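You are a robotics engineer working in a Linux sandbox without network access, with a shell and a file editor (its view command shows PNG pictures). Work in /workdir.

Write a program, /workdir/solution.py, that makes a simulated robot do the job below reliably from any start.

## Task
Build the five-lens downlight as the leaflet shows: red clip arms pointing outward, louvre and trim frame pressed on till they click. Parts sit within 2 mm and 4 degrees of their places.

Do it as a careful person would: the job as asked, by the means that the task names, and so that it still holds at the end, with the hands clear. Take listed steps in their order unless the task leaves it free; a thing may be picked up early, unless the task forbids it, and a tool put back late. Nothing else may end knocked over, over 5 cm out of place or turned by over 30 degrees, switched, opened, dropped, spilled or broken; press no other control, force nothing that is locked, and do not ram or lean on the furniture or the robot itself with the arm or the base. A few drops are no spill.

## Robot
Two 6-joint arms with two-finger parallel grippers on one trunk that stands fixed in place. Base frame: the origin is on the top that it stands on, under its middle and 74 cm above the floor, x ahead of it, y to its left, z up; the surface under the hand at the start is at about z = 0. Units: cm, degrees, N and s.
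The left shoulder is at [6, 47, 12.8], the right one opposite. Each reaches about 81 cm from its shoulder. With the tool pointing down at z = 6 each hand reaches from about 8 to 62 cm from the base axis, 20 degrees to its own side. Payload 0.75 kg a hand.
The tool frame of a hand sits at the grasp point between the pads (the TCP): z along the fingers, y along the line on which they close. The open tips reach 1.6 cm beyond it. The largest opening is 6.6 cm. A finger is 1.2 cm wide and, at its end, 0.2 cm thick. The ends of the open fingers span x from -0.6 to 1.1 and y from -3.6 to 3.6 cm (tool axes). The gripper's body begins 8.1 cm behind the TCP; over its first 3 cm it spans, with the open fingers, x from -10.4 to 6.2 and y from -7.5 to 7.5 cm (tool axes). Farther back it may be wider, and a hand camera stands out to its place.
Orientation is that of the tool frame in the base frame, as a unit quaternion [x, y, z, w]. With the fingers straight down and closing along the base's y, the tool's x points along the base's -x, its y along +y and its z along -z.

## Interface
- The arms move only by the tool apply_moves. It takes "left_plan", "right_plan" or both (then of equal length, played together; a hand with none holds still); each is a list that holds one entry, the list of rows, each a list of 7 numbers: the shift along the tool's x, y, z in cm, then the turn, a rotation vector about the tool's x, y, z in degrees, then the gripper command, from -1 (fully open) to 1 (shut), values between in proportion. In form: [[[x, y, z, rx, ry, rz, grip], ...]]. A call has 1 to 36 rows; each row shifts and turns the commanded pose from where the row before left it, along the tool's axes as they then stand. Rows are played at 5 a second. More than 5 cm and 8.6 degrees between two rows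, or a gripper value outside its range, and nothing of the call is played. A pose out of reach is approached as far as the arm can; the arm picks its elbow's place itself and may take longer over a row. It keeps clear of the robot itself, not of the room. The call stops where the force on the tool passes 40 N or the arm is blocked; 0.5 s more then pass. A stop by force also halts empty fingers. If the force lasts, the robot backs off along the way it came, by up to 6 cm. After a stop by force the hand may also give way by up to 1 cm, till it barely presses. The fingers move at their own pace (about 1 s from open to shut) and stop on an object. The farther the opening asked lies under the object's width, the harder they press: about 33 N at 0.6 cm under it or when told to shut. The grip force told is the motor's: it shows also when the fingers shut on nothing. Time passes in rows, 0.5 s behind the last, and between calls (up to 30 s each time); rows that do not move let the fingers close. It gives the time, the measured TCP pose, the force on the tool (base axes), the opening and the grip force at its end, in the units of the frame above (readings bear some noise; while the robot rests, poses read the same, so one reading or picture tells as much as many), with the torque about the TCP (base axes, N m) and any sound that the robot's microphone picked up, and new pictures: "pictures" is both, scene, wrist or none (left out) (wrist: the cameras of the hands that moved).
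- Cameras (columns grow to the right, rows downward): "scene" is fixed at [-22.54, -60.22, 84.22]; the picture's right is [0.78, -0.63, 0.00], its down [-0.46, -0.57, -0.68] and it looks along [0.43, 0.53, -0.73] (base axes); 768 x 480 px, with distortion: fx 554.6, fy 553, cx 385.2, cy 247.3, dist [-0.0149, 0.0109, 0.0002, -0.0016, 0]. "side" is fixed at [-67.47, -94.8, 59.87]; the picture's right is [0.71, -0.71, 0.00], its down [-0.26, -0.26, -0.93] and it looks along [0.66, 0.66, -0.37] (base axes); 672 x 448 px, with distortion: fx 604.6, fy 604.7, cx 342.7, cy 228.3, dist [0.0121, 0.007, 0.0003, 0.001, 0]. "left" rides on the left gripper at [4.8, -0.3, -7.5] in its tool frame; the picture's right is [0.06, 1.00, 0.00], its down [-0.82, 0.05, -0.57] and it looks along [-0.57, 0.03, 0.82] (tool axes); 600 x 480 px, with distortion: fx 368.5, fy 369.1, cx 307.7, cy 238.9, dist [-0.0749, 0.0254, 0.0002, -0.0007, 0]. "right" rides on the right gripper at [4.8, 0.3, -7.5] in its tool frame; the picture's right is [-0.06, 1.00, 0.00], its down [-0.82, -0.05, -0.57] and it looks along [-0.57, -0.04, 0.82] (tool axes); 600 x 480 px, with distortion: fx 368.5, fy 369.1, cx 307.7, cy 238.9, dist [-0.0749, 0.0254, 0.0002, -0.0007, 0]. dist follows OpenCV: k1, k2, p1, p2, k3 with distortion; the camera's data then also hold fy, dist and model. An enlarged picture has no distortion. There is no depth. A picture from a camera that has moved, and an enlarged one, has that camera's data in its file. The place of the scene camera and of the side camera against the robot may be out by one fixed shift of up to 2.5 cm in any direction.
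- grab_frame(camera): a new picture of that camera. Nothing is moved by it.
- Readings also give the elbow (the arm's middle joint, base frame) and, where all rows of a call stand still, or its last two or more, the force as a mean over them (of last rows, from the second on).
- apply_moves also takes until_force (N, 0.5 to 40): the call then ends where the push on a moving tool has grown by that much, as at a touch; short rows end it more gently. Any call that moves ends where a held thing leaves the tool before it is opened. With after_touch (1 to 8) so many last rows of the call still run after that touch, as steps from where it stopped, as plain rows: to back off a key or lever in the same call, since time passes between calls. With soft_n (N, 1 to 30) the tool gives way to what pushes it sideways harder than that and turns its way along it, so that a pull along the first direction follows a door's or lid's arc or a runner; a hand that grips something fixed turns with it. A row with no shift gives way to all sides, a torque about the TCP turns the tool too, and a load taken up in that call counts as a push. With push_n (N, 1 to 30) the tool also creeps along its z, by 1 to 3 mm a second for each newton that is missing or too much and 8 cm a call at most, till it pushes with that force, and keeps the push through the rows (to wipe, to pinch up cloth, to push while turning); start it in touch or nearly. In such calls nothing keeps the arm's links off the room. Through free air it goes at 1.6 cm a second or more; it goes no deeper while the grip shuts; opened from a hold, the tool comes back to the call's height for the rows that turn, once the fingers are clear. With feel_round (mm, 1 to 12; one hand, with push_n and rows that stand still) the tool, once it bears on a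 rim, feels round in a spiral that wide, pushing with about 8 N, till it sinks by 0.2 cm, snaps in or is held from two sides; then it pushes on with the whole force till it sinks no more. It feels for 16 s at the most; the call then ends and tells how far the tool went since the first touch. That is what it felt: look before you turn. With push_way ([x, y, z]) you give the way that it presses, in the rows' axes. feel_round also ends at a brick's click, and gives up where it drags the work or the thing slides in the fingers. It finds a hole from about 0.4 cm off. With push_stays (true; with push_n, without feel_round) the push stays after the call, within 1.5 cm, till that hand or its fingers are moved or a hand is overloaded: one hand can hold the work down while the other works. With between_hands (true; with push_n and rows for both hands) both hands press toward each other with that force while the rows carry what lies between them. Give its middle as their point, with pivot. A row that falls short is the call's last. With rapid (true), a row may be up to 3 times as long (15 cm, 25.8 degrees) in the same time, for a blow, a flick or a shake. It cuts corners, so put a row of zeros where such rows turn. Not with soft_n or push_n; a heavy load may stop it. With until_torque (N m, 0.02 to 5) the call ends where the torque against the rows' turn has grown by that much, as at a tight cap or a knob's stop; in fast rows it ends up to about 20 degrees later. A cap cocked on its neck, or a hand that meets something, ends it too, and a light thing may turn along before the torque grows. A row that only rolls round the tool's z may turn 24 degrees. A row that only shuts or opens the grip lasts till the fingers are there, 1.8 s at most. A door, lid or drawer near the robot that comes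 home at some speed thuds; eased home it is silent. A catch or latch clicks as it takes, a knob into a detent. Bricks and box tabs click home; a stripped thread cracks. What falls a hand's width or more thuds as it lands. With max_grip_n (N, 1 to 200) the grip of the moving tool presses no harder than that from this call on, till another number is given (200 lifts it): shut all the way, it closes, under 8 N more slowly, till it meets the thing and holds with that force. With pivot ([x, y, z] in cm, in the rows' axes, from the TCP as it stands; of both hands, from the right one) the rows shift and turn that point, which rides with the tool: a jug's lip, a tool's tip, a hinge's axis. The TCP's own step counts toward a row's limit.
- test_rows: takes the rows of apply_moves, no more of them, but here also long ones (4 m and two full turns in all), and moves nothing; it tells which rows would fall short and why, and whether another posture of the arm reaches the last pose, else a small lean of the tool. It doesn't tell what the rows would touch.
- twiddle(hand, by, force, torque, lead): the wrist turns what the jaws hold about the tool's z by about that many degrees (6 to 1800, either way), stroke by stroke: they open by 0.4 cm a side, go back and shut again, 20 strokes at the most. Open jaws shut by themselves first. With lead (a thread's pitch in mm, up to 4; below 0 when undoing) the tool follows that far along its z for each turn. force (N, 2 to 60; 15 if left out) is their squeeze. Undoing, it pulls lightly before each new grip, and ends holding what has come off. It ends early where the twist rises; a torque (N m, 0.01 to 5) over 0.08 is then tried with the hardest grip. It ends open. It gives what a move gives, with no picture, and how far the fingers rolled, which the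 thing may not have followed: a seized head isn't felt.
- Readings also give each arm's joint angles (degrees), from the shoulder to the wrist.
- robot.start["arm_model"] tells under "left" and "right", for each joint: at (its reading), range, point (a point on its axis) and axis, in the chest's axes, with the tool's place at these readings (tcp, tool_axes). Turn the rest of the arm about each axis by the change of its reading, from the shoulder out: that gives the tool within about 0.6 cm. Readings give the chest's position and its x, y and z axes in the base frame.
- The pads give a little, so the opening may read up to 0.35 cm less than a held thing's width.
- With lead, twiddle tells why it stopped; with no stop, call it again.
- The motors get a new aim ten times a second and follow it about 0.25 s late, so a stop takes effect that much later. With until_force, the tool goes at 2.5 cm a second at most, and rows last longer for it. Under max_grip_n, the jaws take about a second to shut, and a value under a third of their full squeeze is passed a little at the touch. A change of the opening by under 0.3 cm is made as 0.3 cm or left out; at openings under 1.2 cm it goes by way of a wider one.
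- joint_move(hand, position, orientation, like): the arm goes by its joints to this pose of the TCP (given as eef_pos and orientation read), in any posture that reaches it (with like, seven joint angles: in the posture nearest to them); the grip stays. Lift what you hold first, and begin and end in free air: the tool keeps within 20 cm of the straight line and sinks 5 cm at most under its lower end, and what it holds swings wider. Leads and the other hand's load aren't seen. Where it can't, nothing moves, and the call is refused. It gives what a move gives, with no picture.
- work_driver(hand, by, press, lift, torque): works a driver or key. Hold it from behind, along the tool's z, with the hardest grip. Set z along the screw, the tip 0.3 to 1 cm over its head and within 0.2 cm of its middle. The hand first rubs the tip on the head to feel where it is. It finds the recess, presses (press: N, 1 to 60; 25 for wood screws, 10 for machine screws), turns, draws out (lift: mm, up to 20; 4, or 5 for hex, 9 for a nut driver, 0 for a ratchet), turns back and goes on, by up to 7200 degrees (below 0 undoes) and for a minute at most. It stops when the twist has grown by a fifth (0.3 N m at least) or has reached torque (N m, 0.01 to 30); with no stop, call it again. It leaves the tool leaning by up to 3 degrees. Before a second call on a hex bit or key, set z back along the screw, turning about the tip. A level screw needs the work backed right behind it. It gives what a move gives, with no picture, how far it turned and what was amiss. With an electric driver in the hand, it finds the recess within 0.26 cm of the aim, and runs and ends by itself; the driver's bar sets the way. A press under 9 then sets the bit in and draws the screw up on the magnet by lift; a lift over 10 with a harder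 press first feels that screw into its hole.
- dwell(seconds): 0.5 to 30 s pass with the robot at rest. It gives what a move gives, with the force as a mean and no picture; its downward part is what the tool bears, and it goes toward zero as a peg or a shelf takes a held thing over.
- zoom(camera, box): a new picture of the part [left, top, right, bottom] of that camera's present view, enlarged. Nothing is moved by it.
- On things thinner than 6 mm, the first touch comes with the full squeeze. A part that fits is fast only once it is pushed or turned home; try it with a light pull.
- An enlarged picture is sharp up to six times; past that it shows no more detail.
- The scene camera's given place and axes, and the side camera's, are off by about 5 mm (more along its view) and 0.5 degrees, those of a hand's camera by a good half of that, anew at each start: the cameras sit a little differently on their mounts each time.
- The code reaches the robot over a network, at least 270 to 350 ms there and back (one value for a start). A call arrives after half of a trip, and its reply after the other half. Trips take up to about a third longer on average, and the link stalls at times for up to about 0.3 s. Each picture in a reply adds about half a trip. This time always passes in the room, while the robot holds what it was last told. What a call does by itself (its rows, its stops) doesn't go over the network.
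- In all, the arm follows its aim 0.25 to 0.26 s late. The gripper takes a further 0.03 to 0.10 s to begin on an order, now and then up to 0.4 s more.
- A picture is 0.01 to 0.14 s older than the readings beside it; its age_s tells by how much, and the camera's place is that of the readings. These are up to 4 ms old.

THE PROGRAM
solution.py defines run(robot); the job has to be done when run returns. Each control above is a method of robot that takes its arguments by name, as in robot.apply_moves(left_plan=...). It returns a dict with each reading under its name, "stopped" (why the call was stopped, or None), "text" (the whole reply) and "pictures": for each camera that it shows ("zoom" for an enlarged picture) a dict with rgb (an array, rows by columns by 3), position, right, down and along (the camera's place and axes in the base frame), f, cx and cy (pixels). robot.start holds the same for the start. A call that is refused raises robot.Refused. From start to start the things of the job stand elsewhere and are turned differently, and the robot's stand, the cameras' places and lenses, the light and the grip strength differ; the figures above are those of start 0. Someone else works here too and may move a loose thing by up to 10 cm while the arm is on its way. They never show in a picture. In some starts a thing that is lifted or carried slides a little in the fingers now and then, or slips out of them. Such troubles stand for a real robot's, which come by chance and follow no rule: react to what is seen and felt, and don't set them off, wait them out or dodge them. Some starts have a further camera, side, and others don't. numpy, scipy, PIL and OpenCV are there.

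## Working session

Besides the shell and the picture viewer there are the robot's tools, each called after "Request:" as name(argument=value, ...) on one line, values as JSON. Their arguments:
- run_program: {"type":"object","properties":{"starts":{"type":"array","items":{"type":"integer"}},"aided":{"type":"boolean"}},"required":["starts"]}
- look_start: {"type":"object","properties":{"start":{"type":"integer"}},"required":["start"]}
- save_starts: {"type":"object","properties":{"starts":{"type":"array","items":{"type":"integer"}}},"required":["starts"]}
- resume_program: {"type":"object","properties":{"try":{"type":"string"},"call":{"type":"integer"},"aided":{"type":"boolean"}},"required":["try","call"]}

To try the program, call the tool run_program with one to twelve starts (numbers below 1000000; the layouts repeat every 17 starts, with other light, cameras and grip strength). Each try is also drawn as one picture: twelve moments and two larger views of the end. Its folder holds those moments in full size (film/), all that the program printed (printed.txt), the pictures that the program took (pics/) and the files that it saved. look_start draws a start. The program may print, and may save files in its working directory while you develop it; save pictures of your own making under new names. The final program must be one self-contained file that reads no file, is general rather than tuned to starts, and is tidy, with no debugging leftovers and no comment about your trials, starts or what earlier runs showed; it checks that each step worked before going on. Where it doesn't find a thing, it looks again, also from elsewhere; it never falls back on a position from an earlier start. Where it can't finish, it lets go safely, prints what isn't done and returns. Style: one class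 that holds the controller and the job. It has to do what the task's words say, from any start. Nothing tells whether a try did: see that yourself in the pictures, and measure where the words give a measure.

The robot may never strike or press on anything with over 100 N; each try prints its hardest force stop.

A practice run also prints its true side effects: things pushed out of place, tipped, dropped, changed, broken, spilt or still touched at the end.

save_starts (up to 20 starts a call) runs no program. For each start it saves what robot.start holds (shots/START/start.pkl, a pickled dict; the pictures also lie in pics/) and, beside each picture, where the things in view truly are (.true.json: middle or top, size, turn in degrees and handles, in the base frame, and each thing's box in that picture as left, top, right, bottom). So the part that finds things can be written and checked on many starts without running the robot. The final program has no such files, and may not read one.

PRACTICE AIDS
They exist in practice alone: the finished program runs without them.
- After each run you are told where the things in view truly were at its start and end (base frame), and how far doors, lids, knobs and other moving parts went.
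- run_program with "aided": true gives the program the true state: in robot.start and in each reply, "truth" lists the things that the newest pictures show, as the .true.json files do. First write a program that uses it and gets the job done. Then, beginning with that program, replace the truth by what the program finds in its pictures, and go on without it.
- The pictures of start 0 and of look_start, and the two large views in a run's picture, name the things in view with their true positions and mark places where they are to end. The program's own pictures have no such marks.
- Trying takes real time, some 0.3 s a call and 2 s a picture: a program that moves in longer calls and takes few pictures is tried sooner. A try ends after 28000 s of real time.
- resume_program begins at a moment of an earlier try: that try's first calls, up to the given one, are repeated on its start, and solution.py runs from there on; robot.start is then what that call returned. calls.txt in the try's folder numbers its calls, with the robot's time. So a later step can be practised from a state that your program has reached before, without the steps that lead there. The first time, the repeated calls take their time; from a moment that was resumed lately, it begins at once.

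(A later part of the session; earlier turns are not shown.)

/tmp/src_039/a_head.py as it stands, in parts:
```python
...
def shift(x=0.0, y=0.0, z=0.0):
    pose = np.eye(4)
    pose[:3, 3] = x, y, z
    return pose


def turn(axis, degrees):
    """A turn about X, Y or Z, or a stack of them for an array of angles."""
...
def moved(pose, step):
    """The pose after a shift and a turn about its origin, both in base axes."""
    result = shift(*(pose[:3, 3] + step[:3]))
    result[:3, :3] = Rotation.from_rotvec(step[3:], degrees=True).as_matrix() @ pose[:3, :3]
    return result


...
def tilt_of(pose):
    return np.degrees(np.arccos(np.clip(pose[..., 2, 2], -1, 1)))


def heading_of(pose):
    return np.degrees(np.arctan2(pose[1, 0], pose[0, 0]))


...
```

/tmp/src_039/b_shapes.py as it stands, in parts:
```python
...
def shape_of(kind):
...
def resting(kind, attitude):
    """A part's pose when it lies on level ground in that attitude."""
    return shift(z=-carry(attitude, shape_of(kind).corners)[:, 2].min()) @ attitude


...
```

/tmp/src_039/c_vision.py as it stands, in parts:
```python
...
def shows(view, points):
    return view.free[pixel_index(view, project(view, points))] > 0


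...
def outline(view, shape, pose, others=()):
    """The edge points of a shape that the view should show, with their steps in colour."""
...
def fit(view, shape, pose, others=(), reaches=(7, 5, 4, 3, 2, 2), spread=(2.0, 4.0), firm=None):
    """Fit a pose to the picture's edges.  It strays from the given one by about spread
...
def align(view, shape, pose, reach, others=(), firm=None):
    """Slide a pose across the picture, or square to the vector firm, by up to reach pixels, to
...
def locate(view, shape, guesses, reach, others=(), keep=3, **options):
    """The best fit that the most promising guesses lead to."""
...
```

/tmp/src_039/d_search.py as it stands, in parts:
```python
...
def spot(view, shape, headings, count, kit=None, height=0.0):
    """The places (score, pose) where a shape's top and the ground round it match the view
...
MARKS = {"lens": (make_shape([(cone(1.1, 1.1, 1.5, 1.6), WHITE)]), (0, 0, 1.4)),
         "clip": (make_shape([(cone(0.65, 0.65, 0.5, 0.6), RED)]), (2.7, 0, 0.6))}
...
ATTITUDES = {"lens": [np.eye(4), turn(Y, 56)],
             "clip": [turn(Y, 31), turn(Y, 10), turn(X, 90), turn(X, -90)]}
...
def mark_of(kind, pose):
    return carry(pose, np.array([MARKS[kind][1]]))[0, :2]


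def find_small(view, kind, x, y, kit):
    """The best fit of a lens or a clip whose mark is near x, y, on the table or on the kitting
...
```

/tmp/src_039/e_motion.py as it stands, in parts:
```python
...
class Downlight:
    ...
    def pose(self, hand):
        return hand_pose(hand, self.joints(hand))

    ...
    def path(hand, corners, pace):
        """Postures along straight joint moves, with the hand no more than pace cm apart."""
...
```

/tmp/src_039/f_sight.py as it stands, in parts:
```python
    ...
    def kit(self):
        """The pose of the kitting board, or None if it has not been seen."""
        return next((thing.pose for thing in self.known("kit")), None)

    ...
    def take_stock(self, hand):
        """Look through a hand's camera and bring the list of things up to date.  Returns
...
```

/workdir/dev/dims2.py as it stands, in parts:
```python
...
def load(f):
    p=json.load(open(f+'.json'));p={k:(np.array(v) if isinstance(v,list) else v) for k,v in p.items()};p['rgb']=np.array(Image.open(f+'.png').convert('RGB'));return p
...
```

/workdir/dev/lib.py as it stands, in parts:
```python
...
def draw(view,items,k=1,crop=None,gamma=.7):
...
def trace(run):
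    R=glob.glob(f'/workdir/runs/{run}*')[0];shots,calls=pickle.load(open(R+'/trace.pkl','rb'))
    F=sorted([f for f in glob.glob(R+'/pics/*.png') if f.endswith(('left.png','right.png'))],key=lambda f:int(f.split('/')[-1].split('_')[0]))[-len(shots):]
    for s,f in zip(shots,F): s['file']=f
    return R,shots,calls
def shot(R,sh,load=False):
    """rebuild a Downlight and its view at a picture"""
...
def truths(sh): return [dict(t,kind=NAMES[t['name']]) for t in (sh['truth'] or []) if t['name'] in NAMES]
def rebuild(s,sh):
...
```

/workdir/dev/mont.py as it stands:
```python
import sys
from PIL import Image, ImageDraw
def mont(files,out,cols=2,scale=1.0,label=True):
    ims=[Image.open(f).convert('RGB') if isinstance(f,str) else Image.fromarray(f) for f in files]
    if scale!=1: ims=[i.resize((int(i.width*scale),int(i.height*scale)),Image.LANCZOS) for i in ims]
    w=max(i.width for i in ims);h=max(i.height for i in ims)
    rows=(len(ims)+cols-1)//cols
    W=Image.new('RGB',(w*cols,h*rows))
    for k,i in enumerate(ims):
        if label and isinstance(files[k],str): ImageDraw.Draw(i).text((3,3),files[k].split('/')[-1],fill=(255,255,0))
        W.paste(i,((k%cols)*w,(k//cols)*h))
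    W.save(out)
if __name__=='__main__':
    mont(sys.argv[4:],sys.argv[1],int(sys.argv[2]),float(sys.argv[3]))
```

View /workdir/v/a.png

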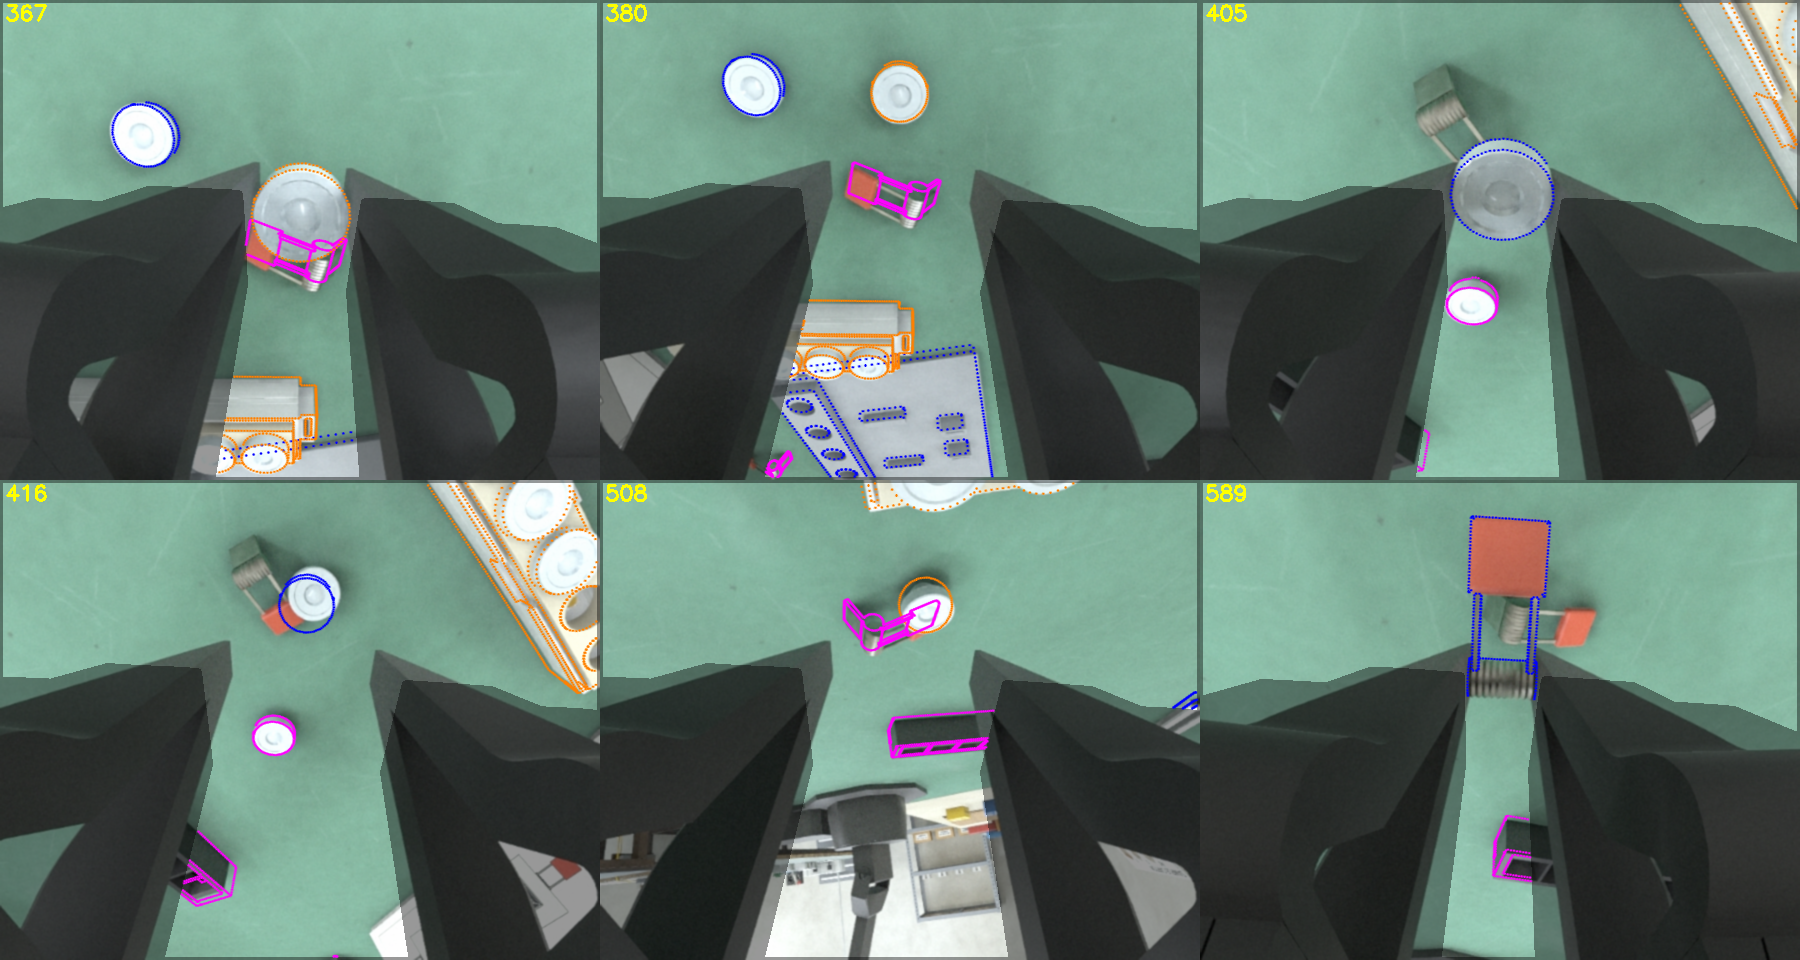

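```bash
cd /workdir; cat > /tmp/q.py <<'E'
exec(open('dev/lib.py').read())
R,S,C=trace('039_start96')
for sh in S:
    if sh['n'] in (31,367,380,405,416,508,519,530,589):
        d,v,p=shot(R,sh)
        sp=spot(v, MARKS['clip'][0], [0], 24, d.kit())
        print(sh['n'],[(round(s,2),m[:2,3].round(1)) for s,m in sp[:3]])
        for s,m in sp[:2]:
            f=find_small(v,'clip',*m[:2,3],d.kit());print('   ',round(f.support,2),round(f.share,2),f.pose[:3,3],tilt_of(f.pose).round())
E
python3 /tmp/q.py; for s in 85 102; do echo == $s; awk '/== add carrier/{p=1} /== add lens/{p=0} p' runs/039_start$s/log.txt | cut -c1-260; done
```

```text
31 [(np.float64(0.77), array([48.3, 26.4])), (np.float64(0.73), array([28.2, -1.5]))]
    0.55 0.14 [50.55 25.55  1.53] 10.0
    0.73 1.0 [25.74 -0.1   1.46] 30.0
367 [(np.float64(0.47), array([27.9, -0.9]))]
    0.78 0.05 [28.96 -3.43  1.32] 31.0
380 [(np.float64(0.83), array([27.9, -1.5]))]
    0.69 1.0 [25.54 -0.36  1.65] 32.0
405 []
416 [(np.float64(0.7), array([27.6, -1.8]))]
    0.33 1.0 [25.52 -0.19  1.52] 31.0
508 [(np.float64(0.21), array([27. , -2.4]))]
    0.4 1.0 [25.03 -1.08  1.1 ] 28.0
519 [(np.float64(0.66), array([27.6, -1.8]))]
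    0.46 1.0 [25.46 -0.24  1.51] 33.0
530 [(np.float64(0.74), array([27.6, -1.5])), (np.float64(0.72), array([48. , 25.2])), (np.float64(0.25), array([48.3, 27.3]))]
    0.49 1.0 [25.37 -0.15  1.17] 10.0
    0.66 1.0 [45.5  26.5   1.33] 30.0
589 [(np.float64(0.82), array([27.6, -1.8]))]
    0.63 0.31 [25.1  -0.52  1.22] 30.0
== 85
120 246s == add carrier
120 246s fetch carrier right 50.0 [ -3.02 -23.04  -0.32]
125 255s   track carrier 0.95 [-0.56 -0.17  0.45  0.85 -0.26 -0.64]
146 297s SETBACK there is no way to the carrier
147 302s == add carrier
147 302s fetch carrier right 58.7 [ -2.46 -23.68  -0.04]
163 342s   track carrier 0.93 [ 0.23 -0.04  0.14 -0.46 -0.73 -0.57]
174 372s SETBACK there is no way to the carrier
175 376s == add carrier
175 376s fetch carrier right 75.4 [ -2.66 -23.86   0.02]
211 477s SETBACK there is no way to the carrier
212 482s == add carrier
212 482s fetch carrier right 75.5 [ -2.62 -23.79   0.02]
246 571s grasp [  5.49  -0.14   0.41 -15.34  39.74   5.58]
251 584s   track carrier 0.85 [-0.01  0.06  0.03 -0.01  0.09  0.01]
258 594s   track carrier 0.84 [-0.01  0.03  0.01 -0.1  -0.07 -0.05]
261 597s REPLY stopped in row 2 (right hand): the force on the tool passed its limit at 46 N (the readings are from after the stop); the commanded pose is now the measured one ['stops so far: 1, the hardest at 46 N', 'stopped in row 2 (right hand): the force o
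261 598s SETBACK the fingers are blocked beside the carrier
289 680s == add carrier
289 680s fetch carrier right 49.2 [ -3.   -24.26  -0.26]
310 726s   track carrier 0.92 [ 0.18 -0.33  0.12 -1.01 -0.86 -1.07]
315 737s SETBACK there is no way to the carrier
316 743s == add carrier
316 743s fetch carrier right 58.9 [ -2.45 -23.53  -0.03]
332 770s grasp [  0.31   0.14   0.41  15.34 -39.74   5.58]
336 778s   track carrier 0.95 [-0.08  0.08  0.01 -0.07  0.34  0.08]
338 781s   track carrier 0.92 [-0.05  0.02 -0.04 -0.19  0.03 -0.05]
343 786s REPLY None ["right hand out of reach, approached as far as the arm can: row 1 (row 1: the arm would meet the robot's body; short by 0.4 cm and 1.0 degrees)", 'stops so far: 1, the hardest at 46 N']
345 789s REPLY None ["right hand out of reach, approached as far as the arm can: row 5 (row 5: the arm would meet the robot's body; short by 0.4 cm and 0.0 degrees)", 'stops so far: 1, the hardest at 46 N']
346 792s     refit 0.87 [ 0.76 -0.05 -0.18 -3.97  0.33 -0.99]
346 792s   hold 0.08 0.87 [ 0.76 -0.05 -0.18 -3.97  0.33 -0.99]
346 792s in hand [ -0.19  -0.02   0.96   4.15 -40.14  -0.43] 2.62
350 802s   hold 0.85 0.85 [-0.01 -0.02 -0.01  0.03  0.01  0.04]
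362 821s fetch carrier right 0.9 [ 33.99 -18.21  -0.1 ]
365 826s   track body 0.74 [-0.26  0.6  -0.14 -0.3   0.85  1.11]
369 831s grasp [0.   0.   0.28 0.   0.   0.  ]
371 838s   track carrier 0.95 [-0.    0.04 -0.03 -0.4   0.2   0.02]
374 842s   track carrier 0.94 [-0.01  0.02 -0.01 -0.2   0.16 -0.05]
382 854s     refit 0.89 [-0.01  0.02 -0.01  0.03  0.08  0.34]
382 854s   hold 0.84 0.89 [-0.01  0.02 -0.01  0.03  0.08  0.34]
382 854s in hand [-0.01 -0.02  0.29 -0.03 -0.44 -0.34] 2.59
385 860s   hold 0.86 0.86 [ 0.01  0.01 -0.   -0.02  0.02  0.  ]
385 860s   track body 0.65 [ 0.5   0.29 -0.   -0.43 -0.92 -0.52]
387 863s   hold 0.89 0.89 [ 0.  0.  0. -0.  0. -0.]
387 863s   track body 0.61 [-0.06 -0.06  0.14  1.39  1.02  0.47]
389 866s   hold 0.86 0.86 [-0.    0.    0.    0.   -0.02  0.  ]
389 866s   track body 0.69 [-0.07  0.11  0.07  0.02  0.63 -1.29]
389 866s two sides [-0.07  0.11  0.07  0.02  0.63 -1.29]
397 878s   hold 0.77 0.77 [ 0.    0.    0.   -0.01  0.01 -0.03]
397 878s entry [-0.01  0.01 -1.35 -0.09 -0.09  0.01]
404 887s     refit 0.75 [-0.01 -0.01  0.02 -0.48  0.71  0.02]
404 887s   hold 0.55 0.75 [-0.01 -0.01  0.02 -0.48  0.71  0.02]
404 887s lowered [-0.05  0.04 -0.09 -0.54  0.9  -0.07]
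410 900s inspect 0.79
410 900s judge carrier 0.82 1.0 [-0.   -0.01 -0.02 -0.02  0.27 -0.1 ]
== 102
130 246s == add carrier
130 246s fetch carrier right 49.8 [ -2.78 -23.28  -0.19]
135 256s   track carrier 0.96 [-0.22 -0.12  0.44 -0.05 -1.02 -0.22]
156 310s SETBACK there is no way to the carrier
157 321s == add carrier
157 321s fetch carrier right 59.0 [ -2.52 -23.63  -0.05]
174 358s grasp [  0.31   0.14   0.41  15.34 -39.74   5.58]
177 368s   track carrier 0.91 [-0.02  0.   -0.05 -0.14  0.04 -0.07]
181 373s   track carrier 0.86 [ 0.02  0.03 -0.02 -0.06  0.04  0.06]
187 381s SETBACK the fingers are blocked beside the carrier
188 384s == add carrier
188 384s fetch carrier right 76.2 [ -2.57 -23.72  -0.05]
205 419s grasp [  5.49  -0.14   0.41 -15.34  39.74   5.58]
208 430s   track carrier 0.91 [-0.03  0.08  0.03 -0.03 -0.11 -0.15]
214 438s   track carrier 0.9 [-0.06  0.01  0.   -0.04  0.    0.06]
218 443s SETBACK the fingers are blocked beside the carrier
219 446s == add carrier
219 446s fetch carrier right 80.2 [ -2.74 -23.78  -0.02]
227 461s grasp [ -5.49   0.14   0.41  15.34 -39.74   5.58]
229 467s   track carrier 0.91 [-0.08 -0.03 -0.04 -0.15  0.22  0.05]
231 470s   track carrier 0.88 [-0.03 -0.01 -0.01 -0.26  0.04 -0.06]
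237 476s REPLY stopped in row 2 (right hand): the force on the tool passed its limit at 48 N (the readings are from after the stop); the commanded pose is now the measured one ['stops so far: 1, the hardest at 48 N', 'stopped in row 2 (right hand): the force o
237 478s SETBACK the fingers are blocked beside the carrier
265 573s == add carrier
265 573s fetch carrier right 49.4 [ -2.54 -23.97  -0.19]
291 635s SETBACK there is no way to the carrier
292 642s == add carrier
292 642s fetch carrier right 58.9 [ -2.51 -23.6   -0.06]
309 671s grasp [  0.31   0.14   0.41  15.34 -39.74   5.58]
314 679s   track carrier 0.9 [-0.02  0.04 -0.01  0.04 -0.11  0.13]
317 683s   track carrier 0.87 [ 0.01 -0.02 -0.03 -0.24  0.06 -0.03]
323 691s SETBACK the fingers are blocked beside the carrier
324 694s == add carrier
324 694s fetch carrier right 76.0 [ -2.54 -23.67  -0.05]
347 734s grasp [  5.49  -0.14   0.41 -15.34  39.74   5.58]
351 743s   track carrier 0.91 [ 0.02  0.07  0.02  0.14 -0.13 -0.03]
354 747s   track carrier 0.91 [-0.08  0.03  0.01 -0.15  0.05 -0.04]
363 760s     refit 0.91 [-0.17 -0.54 -0.15 -5.12 -0.24  6.83]
363 760s   hold 0.12 0.91 [-0.17 -0.54 -0.15 -5.12 -0.24  6.83]
363 760s in hand [ 5.93 -0.03  0.9  -7.29 40.28  0.28] 2.69
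366 768s   hold 0.87 0.87 [ 0.   -0.   -0.01 -0.   -0.05  0.01]
377 787s fetch carrier right 0.5 [ 33.91 -18.02   0.08]
380 791s   track body 0.79 [-0.11  0.68 -0.02 -0.32  0.56 -0.31]
384 796s grasp [0.   0.   0.28 0.   0.   0.  ]
387 803s   track carrier 0.93 [ 0.01  0.1  -0.02 -0.38 -0.01  0.14]
390 807s   track carrier 0.9 [-0.01  0.02 -0.03  0.02  0.14 -0.15]
397 817s     refit 0.83 [ 0.01  0.01 -0.36 -0.21 -0.03  0.04]
397 817s   hold 0.1 0.83 [ 0.01  0.01 -0.36 -0.21 -0.03  0.04]
397 817s in hand [-0.   -0.01  0.57  0.21  0.04 -0.04] 2.58
400 823s   hold 0.84 0.84 [ 0.01  0.   -0.   -0.01  0.01 -0.01]
400 823s   track body 0.7 [ 0.1   0.11  0.01  0.44  0.57 -0.16]
402 826s   hold 0.86 0.86 [ 0.  0.  0.  0. -0. -0.]
402 826s   track body 0.67 [-0.01 -0.   -0.03  0.09  0.23  0.04]
405 830s   hold 0.88 0.88 [ 0.    0.   -0.    0.   -0.01 -0.  ]
405 830s   track body 0.67 [-0.1   0.11  0.13 -0.26  0.96 -0.83]
405 830s two sides [-0.1   0.11  0.13 -0.26  0.96 -0.83]
418 847s   hold 0.8 0.8 [ 0.    0.   -0.   -0.   -0.01  0.01]
418 847s entry [-0.02  0.17 -1.17 -0.15  0.44 -0.04]
425 856s     refit 0.71 [ 0.05 -0.01  0.03 -0.23 -2.85  0.01]
425 856s   hold 0.32 0.71 [ 0.05 -0.01  0.03 -0.23 -2.85  0.01]
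425 856s lowered [ 0.33  0.1   0.27 -0.3  -2.58 -0.24]
431 868s inspect 0.53
431 868s judge carrier 0.88 0.98 [ 0.   -0.02  0.   -0.65 -0.06  0.03]
```

```bash
cd /workdir; cat > /tmp/q.py <<'E'
exec(open('dev/lib.py').read())
R,S,C=trace('039_start96')
print([s['n'] for s in S if 360<s['n']<420])
for sh in S:
    if sh['n'] in (380,):
        d0,v,p=shot(R,sh)
        d=rebuild(96,sh);d.mount={sh['hand']:sh['mount']};d.pose=lambda h:sh['pose'];d.gap=lambda h:sh['gap'];d.grab=lambda h:p;d.level=lambda *a:0
        print([(t.kind,t.pose[:3,3].round(1),t.seat is not None) for t in d.things])
        ns=d.note_small
        def f(view,kind):
            print(kind,[(round(s,2),m[:2,3].round(1)) for s,m in spot(view, MARKS[kind][0], [0], 24, d.kit())[:4]])
            cv2.imwrite('v/a.png',draw(view,[])[...,::-1])
            return ns(view,kind)
        d.note_small=f
        print([(t.kind,t.pose[:3,3].round(1)) for t in d.take_stock(sh['hand'])])
        print([(t.kind,t.pose[:3,3].round(1),t.seat is not None) for t in d.things])
E
python3 /tmp/q.py; cat dev/src/c_vision.py
```

```text
[364, 367, 380, 387, 394, 402, 405, 416]
[('leaflet', array([49.7, -2.7,  0. ]), False), ('louvre', array([ 28.5, -20.2,  -0. ]), False), ('kit', array([32., 24.,  0.]), False), ('body', array([35.2,  7.4,  0. ]), False), ('carrier', array([35.2,  7.4,  2. ]), True), ('board', array([35.2,  7.4,  1.8]), True), ('lens', array([35.2,  7.4,  2.4]), True), ('lens', array([32.6,  8. ,  2.4]), True), ('clip', array([25.2, -0.7,  1.3]), False), ('lens', array([30.9, -7.5, -0. ]), False), ('lens', array([30. ,  8.6,  2.4]), True), ('lens', array([24.9, -6. ,  0. ]), False), ('clip', array([44.9, 26.5,  1.5]), False), ('trim', array([ 55.2, -40.7,  -1.3]), False)]
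lens [(np.float64(0.93), array([30.9, -7.5])), (np.float64(0.71), array([24.9, -6. ]))]
clip [(np.float64(0.83), array([27.9, -1.5]))]
[('kit', array([31.8, 24.2,  0.2])), ('body', array([35.2,  7.4,  0. ])), ('lens', array([30.9, -7.5, -0. ])), ('lens', array([24.9, -5.9,  0.1])), ('clip', array([25.5, -0.4,  1.6]))]
[('leaflet', array([49.7, -2.7,  0. ]), False), ('louvre', array([ 28.5, -20.2,  -0. ]), False), ('kit', array([31.8, 24.2,  0.2]), False), ('body', array([35.2,  7.4,  0. ]), False), ('carrier', array([35.2,  7.4,  2. ]), True), ('board', array([35.2,  7.4,  1.8]), True), ('lens', array([35.2,  7.4,  2.4]), True), ('lens', array([32.6,  8. ,  2.4]), True), ('clip', array([25.5, -0.4,  1.6]), False), ('lens', array([30.9, -7.5, -0. ]), False), ('lens', array([30. ,  8.6,  2.4]), True), ('lens', array([24.9, -5.9,  0.1]), False), ('clip', array([44.9, 26.5,  1.5]), False), ('trim', array([ 55.2, -40.7,  -1.3]), False)]


# ----------------------------------------------------------------------- vision

OPPONENTS = np.array([[1, 1, 1], [-3, 6, -3], [3, 0, -3]], np.float32) / 3


def camera_pose(picture):
    axes = np.array([picture["right"], picture["down"], picture["along"]]).T
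    camera = shift(*picture["position"])
    camera[:3, :3] = Rotation.from_matrix(axes).as_matrix()
    return camera


def make_view(picture, camera):
    """A picture with its camera's pose and a mask of the pixels that may be used."""
    rgb = np.asarray(picture["rgb"], np.float32)
    free = np.zeros(rgb.shape[:2], np.uint8)
    free[3:-3, 3:-3] = 1
    soft = cv2.GaussianBlur(rgb, (0, 0), 2.2) @ OPPONENTS.T
    slopes = np.stack([cv2.Sobel(soft, -1, 1, 0), cv2.Sobel(soft, -1, 0, 1)], 2) / 8
    return SimpleNamespace(
        camera=camera, rgb=cv2.GaussianBlur(rgb, (0, 0), 0.7), free=free, classes=None,
        slopes=slopes / (norm(slopes, axis=(2, 3), keepdims=True) + 4),
        focal=np.array([picture["f"], picture.get("fy", picture["f"])]),
        centre=np.array([picture["cx"], picture["cy"]]), lens=picture.get("dist", np.zeros(5)))


def project(view, points):
    """Pixels of points in the base frame; those behind the camera fall far outside."""
    x, y, z = np.moveaxis((points - view.camera[:3, 3]) @ view.camera[:3, :3], -1, 0)
    z = np.maximum(z, 1e-3)
    x, y = x / z, y / z
    k1, k2, p1, p2 = view.lens[:4]
    r2 = np.minimum(x * x + y * y, 2.0)
    gain = 1 + k1 * r2 + k2 * r2 * r2
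    flat = np.stack([x * gain + 2 * p1 * x * y + p2 * (r2 + 2 * x * x),
                     y * gain + 2 * p2 * x * y + p1 * (r2 + 2 * y * y)], -1)
    return np.clip(flat, -20, 20) * view.focal + view.centre


def pixel_index(view, pixels):
    """Row and column of each pixel, held within the picture."""
    rows, columns = view.free.shape
    return (np.clip(pixels[..., 1] + 0.5, 0, rows - 1).astype(int),
            np.clip(pixels[..., 0] + 0.5, 0, columns - 1).astype(int))


def shows(view, points):
    return view.free[pixel_index(view, project(view, points))] > 0


def masked(view, solids, margin=4):
    """The view without the pixels that convex solids (corners in the base frame) cover."""
    free = view.free.copy()
    for corners in solids:
        points = np.linspace(corners[:, None], corners, 5).reshape(-1, 3)
        points = points[(points - view.camera[:3, 3]) @ view.camera[:3, 2] > 1]
        if len(points):
            hull = cv2.convexHull(project(view, points).round().astype(np.int32))
            cv2.fillConvexPoly(free, hull, 0)
            cv2.polylines(free, [hull], True, 0, 2 * margin)
    return SimpleNamespace(**{**vars(view), "free": free, "classes": None})


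def outline(view, shape, pose, others=()):
    """The edge points of a shape that the view should show, with their steps in colour."""
    eye = view.camera[:3, 3]
    sight = shape.points - carry(inv(pose), eye[None])
    first, second = ((normal * sight).sum(1) < 0 for normal in shape.normals)
    sharp = (shape.normals[0] * shape.normals[1]).sum(1) < 0.6
    index = np.flatnonzero((first != second) | (first & sharp))
    in_picture = shows(view, carry(pose, shape.points[index]))
    index = index[in_picture]
    rays = carry(pose, shape.points[index]) - eye
    across = np.cross(rays, shape.tangents[index] @ pose[:3, :3].T)
    broadside = norm(across, axis=1) > 0.2 * norm(rays, axis=1)
    across *= (norm(rays, axis=1) / (norm(across, axis=1) + 1e-9) / view.focal[0])[:, None]
    pairs = np.vstack([rays + across, rays - across])
    depth = np.full(len(pairs), np.inf)
    paint, shadow = np.full(len(pairs), GREEN), np.full(len(pairs), 18.0)
    for thing, where in [(shape, pose), *others]:
        reach, face = cast(thing, where, eye, pairs)
        nearer = reach < depth
        depth[nearer], face = reach[nearer], face[nearer]
        paint[nearer] = thing.colours[face]
        shadow[nearer] = 32 * (1 - np.maximum(thing.planes[face, :3] @ where[2, :3], 0))
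    if norm(pose[:3, 3] - eye) > 27:  # from afar a lens is plain white
        paint[paint == GLASS] = WHITE
    step = np.subtract(*np.split(PALETTE[paint] - shadow[:, None], 2))
    shown = np.abs(np.minimum(*np.split(depth, 2)) - 1) < 0.02
    keep = shown & broadside & (norm(step, axis=1) > 8)
    index, spots = index[keep], rays[keep] + eye
    pixels = project(view, spots)
    along = project(view, spots + 1e-3 * shape.tangents[index] @ pose[:3, :3].T) - pixels
    normal = along[:, ::-1] * [1, -1] / norm(along, axis=1)[:, None]
    normal *= np.sign(((project(view, spots + across[keep]) - pixels) * normal).sum(1))[:, None]
    # Close by, glass may look lighter or darker than its surroundings: a step of unknown sign.
    contrast = np.c_[step[keep] @ OPPONENTS.T, np.zeros(len(index))]
    unsure = (np.maximum(*np.split(paint, 2))[keep] == GLASS) & (np.abs(contrast[:, 0]) < 110)
    contrast[unsure, 3], contrast[unsure, 0] = 20 + 0.6 * np.abs(contrast[unsure, 0]), 0
    contrast[unsure & (norm(contrast[:, 1:3], axis=1) < 25), 1:3] = 0
    weight = np.clip(norm(contrast, axis=1) / 120, 0.2, 1)
    hue = contrast / norm(contrast, axis=1)[:, None]
    crosswise = np.abs(shape.tangents[index, X]) < 0.7  # these few alone fix a long part lengthwise
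    weight[crosswise] *= np.clip(0.5 * weight[~crosswise].sum() / (weight[crosswise].sum() + 1), 1, 4)
    return SimpleNamespace(points=shape.points[index], normal=normal, share=in_picture.mean(),
                           hue=hue[:, :3], unsigned=hue[:, 3], weight=weight)


def edge_offsets(view, edges, pixels, reach):
    """How far along its normal each expected edge is found, and how strong it is there."""
    span = np.arange(-reach - 1, reach + 1.01, 0.5)
    lines = (pixels[:, None] + edges.normal[:, None] * span[:, None]).astype(np.float32)
    profile = cv2.remap(view.rgb, lines, None, cv2.INTER_LINEAR, borderMode=cv2.BORDER_REPLICATE)
    slope = profile[:, 2:] - profile[:, :-2]
    size, hue = norm(slope, axis=2), slope @ OPPONENTS.T
    alike = (hue * edges.hue[:, None]).sum(2) >= 0.1 * norm(hue, axis=2) * (edges.unsigned == 0)[:, None]
    before, here, after = size[:, :-2], size[:, 1:-1], size[:, 2:]
    peak = (here >= after) & (here > before) & alike[:, 1:-1]
    peak &= view.free[pixel_index(view, lines[:, 2:-2])] > 0
    score = peak * np.sqrt(here) * np.exp(-(span[2:-2] / reach) ** 2)
    best = np.arange(len(score)), score.argmax(1)
    bend = before[best] - 2 * here[best] + after[best] - 1e-6
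    offset = span[2:-2][best[1]] + 0.25 * np.clip((before[best] - after[best]) / bend, -1, 1)
    return offset, np.clip((here[best] - 2) / (1 + 0.08 * profile.mean((1, 2))), 0, 1) * peak[best]


def fit(view, shape, pose, others=(), reaches=(7, 5, 4, 3, 2, 2), spread=(2.0, 4.0), firm=None):
    """Fit a pose to the picture's edges.  It strays from the given one by about spread
    (cm, degrees) where they say little, and along the vector firm by about that vector's
    length.  Support is the share of edges that were found."""
    start, prior = pose, np.diag(np.repeat(spread, 3) ** -2.0)
    if firm is not None:
        prior[:3, :3] += np.outer(firm, firm) / norm(firm) ** 4
    for reach in reaches:
        edges = outline(view, shape, pose, others)
        if len(edges.points) < 12:
            return SimpleNamespace(pose=start, support=0.0, share=0.0)
        spots = carry(pose, edges.points)
        pixels = project(view, spots)
        offset, strength = edge_offsets(view, edges, pixels, reach)
        slide = ((project(view, spots + 1e-4 * np.eye(3)[:, None]) - pixels) * edges.normal).sum(2).T
        rates = np.c_[slide, np.radians(np.cross(spots - pose[:3, 3], slide))] * 1e4
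        step, home = np.zeros(6), between(pose, start)
        for tolerance in (1.0, 0.6, 0.4, 0.3, 0.3):
            miss = (offset - rates @ step) / (reach * tolerance)
            weight = edges.weight * strength / (1 + miss ** 2) ** 2 / reach
            information = rates.T @ (rates * weight[:, None])
            step = np.linalg.solve(information + prior, rates.T @ (weight * offset) + prior @ home)
        pose = moved(pose, step)
    found = strength * np.exp(-(offset - rates @ step) ** 2)
    return SimpleNamespace(pose=pose, support=found @ edges.weight / edges.weight.sum(),
                           share=edges.share, covariance=inv(information + prior / 100))


def align(view, shape, pose, reach, others=(), firm=None):
    """Slide a pose across the picture, or square to the vector firm, by up to reach pixels, to
    where its edges match best.  Returns the score and the pose."""
    edges = outline(view, shape, pose, others)
    if len(edges.points) < 12:
        return -1.0, pose
    steps = np.array(list(product(range(-(reach // 3) * 3, reach + 1, 3), repeat=2)))
    some = np.linspace(0, len(edges.points) - 1, 120).astype(int)
    spots, weight = carry(pose, edges.points[some]), edges.weight[some]
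    index = pixel_index(view, project(view, spots) + steps[:, None])
    slopes = np.einsum("snij,ni->snj", view.slopes[index], edges.normal[some])
    match = (slopes * edges.hue[some]).sum(2) + np.abs(slopes[..., 0]) * edges.unsigned[some]
    match[view.free[index] == 0] = 0.1
    score = match @ weight / weight.sum() - 0.03 * (steps ** 2).sum(1) / reach ** 2
    middle, ways = spots.mean(0), null_space([view.camera[:3, Z] if firm is None else firm])
    rates = project(view, middle + 1e-3 * ways.T) - project(view, middle)
    slide = ways @ np.linalg.lstsq(rates.T * 1e3, steps[score.argmax()])[0]
    return score.max(), shift(*slide) @ pose


def variants(view, pose, headings=(0,), depths=(0,), slides=(0,)):
    """The pose turned, moved by shares of its distance from the camera, and slid lengthwise."""
    sight = pose[:3, 3] - view.camera[:3, 3]
    return [shift(*sight * depth) @ pose @ shift(slide) @ turn(Z, heading)
            for heading, depth, slide in product(headings, depths, slides)]


def locate(view, shape, guesses, reach, others=(), keep=3, **options):
    """The best fit that the most promising guesses lead to."""
    def merit(found):
        return found.support + 0.1 * found.share

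    aligned = [align(view, shape, guess, reach, others, options.get("firm")) for guess in guesses]
    aligned.sort(key=lambda candidate: -candidate[0])
    best = max((fit(view, shape, pose, others, **options) for _, pose in aligned[:keep]), key=merit)
    if shape.stations and 0.3 < best.support < 0.75:  # the fit may be out by one of five like stations
        rivals = [fit(view, shape, best.pose @ shift(side * PITCH), others, **options) for side in SIDES]
        best = max([best] + [found for found in rivals if found.support > best.support + 0.08], key=merit)
    return best
```

```bash
cd /workdir; cat > /tmp/q.py <<'E'
exec(open('dev/lib.py').read())
R,S,C=trace('039_start96')
rng=np.random.default_rng(0)
for sh in S:
    if sh['n'] in (380,):
      for k in range(14):
        P=moved(sh['pose'],rng.normal(size=6)*[.1,.1,.2,.5,.5,.3])
        d0,v,p=shot(R,dict(sh,pose=P))
        s,m=spot(v, MARKS['clip'][0], [0], 24, d0.kit())[0]
        out=[]
        x,y=m[:2,3]
        for attitude in ATTITUDES['clip']:
            lying = resting('clip', attitude); lying[:2, 3] -= mark_of('clip', lying)
            f = locate(v, shape_of('clip'), shift(x, y, 0) @ turn(Z, np.arange(0,360,20)) @ lying, 9, [], reaches=(5, 4, 3, 2, 2), spread=(0.7, 3))
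            out.append((round(float(f.support),2),round(float(f.share),2),round(heading_of(f.pose))))
        print(round(s,2),out)
E
python3 /tmp/q.py
```

```text
0.74 [(0.69, 1.0, -27), (0.32, 0.4, 156), (0.44, 0.46, -180), (0.46, 0.34, 160)]
0.76 [(0.35, 0.69, -138), (0.31, 0.42, 156), (0.39, 0.46, 180), (0.46, 0.34, 179)]
0.76 [(0.69, 1.0, -28), (0.3, 0.64, 142), (0.37, 0.56, 160), (0.45, 0.33, 159)]
0.82 [(0.69, 1.0, -27), (0.32, 0.43, 155), (0.43, 0.47, -180), (0.46, 0.34, 160)]
0.78 [(0.69, 1.0, -28), (0.32, 0.42, 156), (0.39, 0.46, -180), (0.45, 0.34, 159)]
0.85 [(0.69, 1.0, -27), (0.3, 0.41, 156), (0.4, 0.46, 180), (0.46, 0.34, 160)]
0.83 [(0.35, 0.39, 157), (0.37, 0.44, 155), (0.42, 0.47, 180), (0.45, 0.39, 140)]
0.88 [(0.69, 1.0, -27), (0.33, 0.43, 155), (0.39, 0.46, -179), (0.45, 0.34, 160)]
0.83 [(0.34, 0.38, 157), (0.35, 0.44, 155), (0.41, 0.47, 180), (0.46, 0.34, 160)]
0.82 [(0.35, 0.39, 157), (0.35, 0.42, 155), (0.43, 0.46, 179), (0.46, 0.38, 140)]
0.83 [(0.35, 0.39, 157), (0.37, 0.43, 155), (0.4, 0.46, 180), (0.46, 0.34, 160)]
0.81 [(0.69, 1.0, -28), (0.33, 0.4, 156), (0.41, 0.46, 180), (0.46, 0.34, 160)]
0.82 [(0.35, 0.38, 158), (0.38, 0.4, 155), (0.39, 0.46, -180), (0.48, 0.34, 160)]
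0.78 [(0.68, 1.0, -28), (0.32, 0.42, 155), (0.4, 0.46, 180), (0.46, 0.34, 160)]
```

```bash
cd /workdir; cat dev/t_small.py; nproc; ls runs | sed 's/_start.*//' | uniq -c | tail -14
```

```text
exec(open('/workdir/dev/lib.py').read())
res={};ims=[]
for s in eval(sys.argv[1]):
    T,V=survey(s)
    for n,v in enumerate(V):
        if v.cam=='scene': continue
        t0=time.time();K=find_long(v,shape_of('kit'),symmetric=False);kit=K.pose if K else None
        o=[]
        for k in SMALL:
            for sc,p in spot(v,make_shape(painted(MARKS[k][1],[MARKS[k][0]])),[0],7,kit):
                if sc<.35: continue
                on=kit is not None and (np.abs(carry(inv(kit),p[None,:3,3])[0,:2])<[11,8.5]).all()
                f=find_small(v,k,(*p[:2,3],.6*on),[(shape_of('kit'),kit)] if on else [])
                tt=[t for t in T if t['kind']==k];e=[norm(f.pose[:2,3]-t['centre'][:2]) for t in tt];t=tt[np.argmin(e)]
                d=norm(f.pose[:3,3]-v.camera[:3,3])
                res.setdefault(k,[]).append((f.support,sc,min(e),d,tilt_of(f.pose),t['tilt'],(heading_of(f.pose)-t['yaw']+180)%360-180,s,n,colour_match(v,shape_of(k),f.pose),diag(v,shape_of(k),f.pose,[(shape_of('kit'),kit)] if on else [],size=150,crop=6) if f.support>0 else None))
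pickle.dump(res,open('/tmp/small.pkl','wb'))
for k,r in res.items():
    r=sorted([x for x in r if x[-1] is not None],key=lambda x:x[0]);print(k,len(r),np.percentile([x[0] for x in r],[10,25,50,75]))
    r=r[::max(1,len(r)//48)][:60]
    for x in r: cv2.putText(x[-1],'%.2f s%.2f c%.1f'%(x[0],x[1],x[9]),(2,10),0,.38,(255,255,255));cv2.putText(x[-1],'d%.0f t%.0f/%d h%.0f'%(x[3],x[4],x[5],x[6]),(2,22),0,.38,(255,255,255))
    mont([x[-1] for x in r],f'v/{k}.png',10)
2
      6 026
      1 027
      1 028
      9 029
      8 030
      1 031
      8 032
     12 033
      1 034
      1 035
      1 036
     12 037
      1 038
     12 039
```

```bash
cd /workdir; cat > dev/t_clip.py <<'E'
exec(open('/workdir/dev/lib.py').read())
import os
cases=[]
if not os.path.exists('/tmp/clipcases.pkl'):
  for run in sorted(glob.glob('runs/039_*')+glob.glob('runs/037_*')):
    R,S,C=trace(run[5:]);k=0
    for i,sh in enumerate(S):
        T=[t for t in truths(sh) if t['kind']=='clip' and t['centre'][2]<1.5]
        if not T or sh['mount'] is None or sh['pose'][2,3]<7 or i%2: continue
        d,v,p=shot(R,sh)
        if not any(shows(v,np.array([t['centre']])) for t in T): continue
        for s,m in spot(v, MARKS['clip'][0], [0], 24, d.kit()):
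            t=min(T,key=lambda t:norm(m[:2,3]-t['centre'][:2]))
            if s>.35 and norm(m[:2,3]-t['centre'][:2])<5: cases.append((run[5:],i,m[:2,3],t))
  pickle.dump(cases,open('/tmp/clipcases.pkl','wb'))
cases=pickle.load(open('/tmp/clipcases.pkl','rb'));print(len(cases))
E
time python3 dev/t_clip.py
```

```text
312
real	1m53.944s
user	1m45.605s
sys	0m1.524s
```

```bash
cd /workdir; cat >> dev/t_clip.py <<'E'
TR={}
def loc(view, shape, guesses, reach, others, keep, w, w2, **options):
    aligned=[]
    for g in guesses:
        s,p=align(view, shape, g, reach, others)
        sh_=outline(view,shape,g).share if w else 1
        aligned.append((s*(1-w+w*sh_) if s>0 else s,p))
    aligned.sort(key=lambda c:-c[0])
    return max((fit(view, shape, pose, others, **options) for _, pose in aligned[:keep]), key=lambda f:f.support+w2*f.share)
def fs(view,x,y,kit,keep,w,w2):
    kind='clip'
    on_kit = kit is not None and np.all(np.abs(inv(kit) @ [x, y, 0, 1])[:2] < shape_of("kit").high[:2])
    best, under = None, [] if kit is None else [(shape_of("kit"), kit)]
    for attitude in ATTITUDES[kind]:
        lying = resting(kind, attitude)
        lying[:2, 3] -= mark_of(kind, lying)
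        found = loc(view, shape_of(kind), shift(x, y, 0.6 * on_kit) @ turn(Z, np.arange(0,360,20)) @ lying, 9, under,keep,w,w2,reaches=(5, 4, 3, 2, 2), spread=(0.7, 3))
        if best is None or found.support > best.support + 0.1: best = found
        if best.support > 0.85: break
    return best
VAR=eval(sys.argv[1]);res=[]
for run,i,m,t in cases:
    if run not in TR: TR={run:trace(run)}
    R,S,C=TR[run];d,v,p=shot(R,S[i]);o=[]
    for a in VAR:
        f=fs(v,*m,d.kit(),*a);h=abs((heading_of(f.pose)-t['yaw']+180)%360-180)
        o.append((f.support,f.share,h,tilt_of(f.pose)))
    res.append(o)
res=np.array(res);pickle.dump(res,open('/tmp/clipres%s.pkl'%sys.argv[2],'wb'))
for k,a in enumerate(VAR):
    r=res[:,k];acc=(r[:,0]>=.5)&(r[:,1]>=.7);print(a,'good',(acc&(r[:,2]<15)&(r[:,3]<60)).sum(),'wrong',(acc&~((r[:,2]<15)&(r[:,3]<60))).sum(),'rej',(~acc).sum(),'of which right but weak',(~acc&(r[:,2]<15)).sum())
E
(python3 dev/t_clip.py "[(3,0,.1),(3,1,.1)]" a > /tmp/a.txt &  python3 dev/t_clip.py "[(3,.5,.3),(6,0,.1)]" b >/tmp/b.txt; wait); cat /tmp/a.txt /tmp/b.txt
```

```text
312
(3, 0, 0.1) good 211 wrong 31 rej 70 of which right but weak 34
(3, 1, 0.1) good 224 wrong 41 rej 47 of which right but weak 20
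312
(3, 0.5, 0.3) good 221 wrong 31 rej 60 of which right but weak 35
(6, 0, 0.1) good 217 wrong 30 rej 65 of which right but weak 37
```

```bash
cd /workdir; for s in 102 100 99 95 83 105; do echo "=== $s"; grep -B7 -A2 SETBACK runs/039_start$s/log.txt | grep -v "refit\|carrier" | cut -c1-150; done
```

```text
=== 102
124 234s   hold 0.76 0.76 [-0.  0. -0. -0. -0.  0.]
124 234s lowered [-0.   -0.08  0.62 -0.07 -0.11  0.04]
130 246s inspect 0.72
130 246s judge board 0.88 1.0 [ 0.06 -0.08 -0.01  0.26 -0.62 -0.32]
174 358s grasp [  0.31   0.14   0.41  15.34 -39.74   5.58]
205 419s grasp [  5.49  -0.14   0.41 -15.34  39.74   5.58]
227 461s grasp [ -5.49   0.14   0.41  15.34 -39.74   5.58]
237 476s REPLY stopped in row 2 (right hand): the force on the tool passed its limit at 48 N (the readings are from after the stop); the commanded pos
309 671s grasp [  0.31   0.14   0.41  15.34 -39.74   5.58]
--
702 1313s   track body 0.48 [ 0.16  0.    0.03  0.31 -0.05  0.22]
702 1313s two sides [ 0.16  0.    0.03  0.31 -0.05  0.22]
713 1327s   hold 0.71 0.71 [-0.  0. -0. -0. -0. -0.]
713 1327s entry [-0.19  0.08 -1.56  0.38 -0.02 -0.16]
721 1337s   hold 0.72 0.72 [-0. -0. -0.  0. -0. -0.]
721 1337s lowered [ 0.06 -0.04  1.22 -0.25 -0.32  0.43]
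722 1340s SETBACK the lens did not go in
723 1341s == add lens
723 1341s in hand [  0.18  -0.     0.64   0.01 -20.54  -0.  ] 2.21
--
730 1351s   track body 0.49 [ 0.12 -0.01  0.06  0.2   0.66  0.14]
730 1351s two sides [ 0.12 -0.01  0.06  0.2   0.66  0.14]
738 1362s   hold 0.71 0.71 [-0. -0. -0.  0. -0.  0.]
738 1362s entry [-0.03  0.02 -1.38  0.11 -0.07 -0.13]
745 1370s   hold 0.72 0.72 [-0.  0. -0. -0. -0.  0.]
745 1370s lowered [ 0.05 -0.1   1.21  0.04 -0.33 -0.09]
746 1373s SETBACK the lens did not go in
747 1374s == add lens
747 1374s in hand [  0.18  -0.01   0.64   0.01 -20.54  -0.  ] 2.21
--
754 1384s   track body 0.47 [ 0.13 -0.24  0.04 -0.5   1.42  1.91]
754 1384s two sides [ 0.13 -0.24  0.04 -0.5   1.42  1.91]
759 1391s   hold 0.7 0.7 [-0. -0. -0.  0. -0.  0.]
759 1391s entry [ 0.    0.07 -1.44  0.27 -0.14  0.08]
765 1399s   hold 0.69 0.69 [-0. -0. -0.  0. -0. -0.]
765 1399s lowered [ 0.03 -0.02  1.44  0.24 -0.39 -0.07]
766 1401s SETBACK the lens did not go in
767 1403s == add lens
767 1403s in hand [  0.18  -0.01   0.64   0.01 -20.54   0.  ] 2.21
--
812 1484s   track body 0.52 [ 0.26  0.24 -0.18 -1.6  -3.28  0.49]
814 1487s   hold 0.66 0.66 [-0.    0.   -0.   -0.01 -0.   -0.  ]
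814 1487s   track body 0.44 [ 0.01 -0.05 -0.18 -1.    1.34  0.23]
817 1492s   hold 0.68 0.68 [ 0.    0.   -0.   -0.01  0.   -0.  ]
817 1492s   track body 0.34 [ 0.12  0.22 -0.09  3.14 -0.93  2.72]
817 1492s SETBACK the body is not where it was
844 1557s == add lens
844 1557s in hand [ 0.13 -0.01  0.54  0.01 -0.23 -0.  ] 2.21
--
875 1612s judge lens 0.73 1.0 [-0.04 -0.03 -0.04  0.13  0.02  0.  ]
875 1612s    wedged 0.36
875 1612s == add clip
875 1612s fetch clip left 0.7 [31.47 13.68  1.8 ]
880 1624s   track body 0.72 [-0.01 -0.81  0.01 -0.84 -0.52 -1.15]
887 1636s grasp [ 0.12  0.   -0.45  0.    0.    0.  ]
893 1646s   track clip 0.41 [-0.14 -0.06  0.2   0.21 -0.92  4.05]
893 1646s SETBACK the clip is not where it was
894 1649s == add clip
894 1649s fetch clip left 2.4 [30.55 43.35  1.76]
--
952 1744s   track body 0.75 [-0.03 -0.09 -0.13  0.74 -0.47  0.12]
954 1748s   hold 0.52 0.52 [ 0.    0.    0.   -0.   -0.01  0.01]
954 1748s   track body 0.75 [-0.13 -0.   -0.02 -1.55  0.09  0.21]
954 1748s two sides [-0.13 -0.   -0.02 -1.55  0.09  0.21]
960 1757s   hold 0.43 0.43 [-0.01  0.    0.   -0.   -0.02  0.01]
960 1757s SETBACK the clip is not seen in the fingers
961 1761s == add clip
961 1761s in hand [ 0.37  0.   -0.55 -0.27 -4.72 -0.91] 1.5
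=== 100
66 143s   track body 0.82 [ 0.17  0.03  0.02  0.01 -0.43 -0.36]
66 143s two sides [ 0.17  0.03  0.02  0.01 -0.43 -0.36]
73 152s   hold 0.78 0.78 [ 0.  0. -0. -0.  0.  0.]
73 152s entry [ 0.   -0.02 -1.36  0.23 -0.02 -0.03]
81 161s   hold 0.4 0.72 [0.   0.   0.01 0.3  5.13 0.23]
81 161s lowered [-0.08  0.09  0.52  0.08  5.08  0.05]
82 164s SETBACK the board did not go in
83 167s == add board
83 167s in hand [ 0.19  0.02 -0.52  0.82 -6.43 -0.03] 2.48
--
932 1547s grasp [0.   0.   0.26 0.   0.   0.  ]
934 1553s   track trim 0.86 [-0.03  0.02 -0.06 -0.58 -0.05  0.01]
937 1557s   track trim 0.8 [ 0.01 -0.01 -0.01 -0.03  0.01 -0.02]
945 1568s   hold 0.71 0.74 [ 0.03  0.03 -0.01  0.46  0.14  0.02]
945 1568s in hand [ 0.11 -0.03  0.14 -0.46 -0.35 -0.02] 5.32
947 1568s REPLY stopped in row 8 (right hand): the held thing left the tool; the commanded pose is now the measured one ['stopped in row 8 (right hand
947 1571s SETBACK there is no way to the body
948 1572s == add trim
952 1578s inspect 0.75
=== 99
645 1180s   track body 0.83 [-0.01 -0.1  -0.06  0.21 -0.22 -0.39]
647 1183s   hold 0.7 0.7 [ 0.  0.  0. -0. -0.  0.]
647 1183s   track body 0.7 [-0.11  0.04 -0.05  0.71 -0.16  0.26]
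647 1183s two sides [-0.11  0.04 -0.05  0.71 -0.16  0.26]
658 1199s   hold 0.37 0.66 [-0.01 -0.    0.21  0.18  8.36  0.32]
667 1212s SETBACK the arm fell short
668 1215s == add clip
668 1215s in hand [  0.46  -0.02  -0.76  -0.01 -14.16  -0.28] 1.48
=== 95
122 254s   hold 0.67 0.67 [-0.    0.    0.   -0.01  0.07 -0.03]
135 277s   track body 0.79 [-0.18 -0.13 -0.   -0.13  0.97  0.11]
135 277s == add board
135 277s site None []
135 277s fetch board right 47.6 [ 56.34 -26.17   3.4 ]
138 290s   track board 0.04 [ 0.67  0.18 -0.97 -0.   -0.02 -2.33]
138 290s SETBACK the board is not where it was
138 290s == add board
159 354s fetch board left 0.1 [29.43 24.17  1.69]
--
448 848s judge lens 0.75 1.0 [-0.02 -0.02 -0.06  0.11 -0.06 -0.  ]
448 848s    wedged 0.29
448 848s == add lens
448 848s fetch lens left 6.2 [15.33 16.8   0.37]
452 855s grasp [-0.18  0.    0.82  0.   20.    0.  ]
457 864s   track lens 0.62 [ 0.18  0.01  0.34 -0.02  0.09  2.01]
461 869s   track lens 0.43 [-0.01 -0.04 -0.06 -0.    0.06 -2.  ]
461 869s SETBACK the lens is not where it was
462 872s == add lens
465 877s fetch lens left -0.1 [16.03 18.21 -0.13]
=== 83
494 879s   hold 0.58 0.72 [-0.02 -0.    0.36 -0.82  6.52  0.01]
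494 879s lowered [-0.09 -0.16  0.44 -0.93  6.52  0.23]
500 890s inspect 0.63
500 890s judge clip 0.63 0.97 [ 0.08 -0.1  -0.04  0.42  2.7   0.02]
500 890s == add clip
500 890s fetch clip left 46.5 [11.41 23.3   1.69]
505 904s   track clip 0.15 [ 0.95 -0.34 -0.31 -0.11  0.53  0.02]
505 904s SETBACK the clip is not where it was
505 904s == add clip
508 910s fetch clip left 47.3 [ 9.83 24.98  1.5 ]
=== 105
545 989s two sides [-0.02 -0.   -0.01  0.98 -0.1   0.13]
548 994s   hold 0.51 0.51 [ 0.    0.    0.   -0.    0.    0.02]
548 994s entry [ 0.   -0.   -1.74  0.08  0.02  0.12]
558 1008s   hold 0.49 0.64 [-0.   -0.01  0.15 -0.58  3.76  0.13]
558 1008s lowered [-0.16  0.25  0.25 -0.23  3.87  0.48]
559 1011s SETBACK the clip did not go in
560 1013s == add clip
560 1013s in hand [ 0.19  0.02 -0.63  0.22 -2.91 -0.16] 1.5
```

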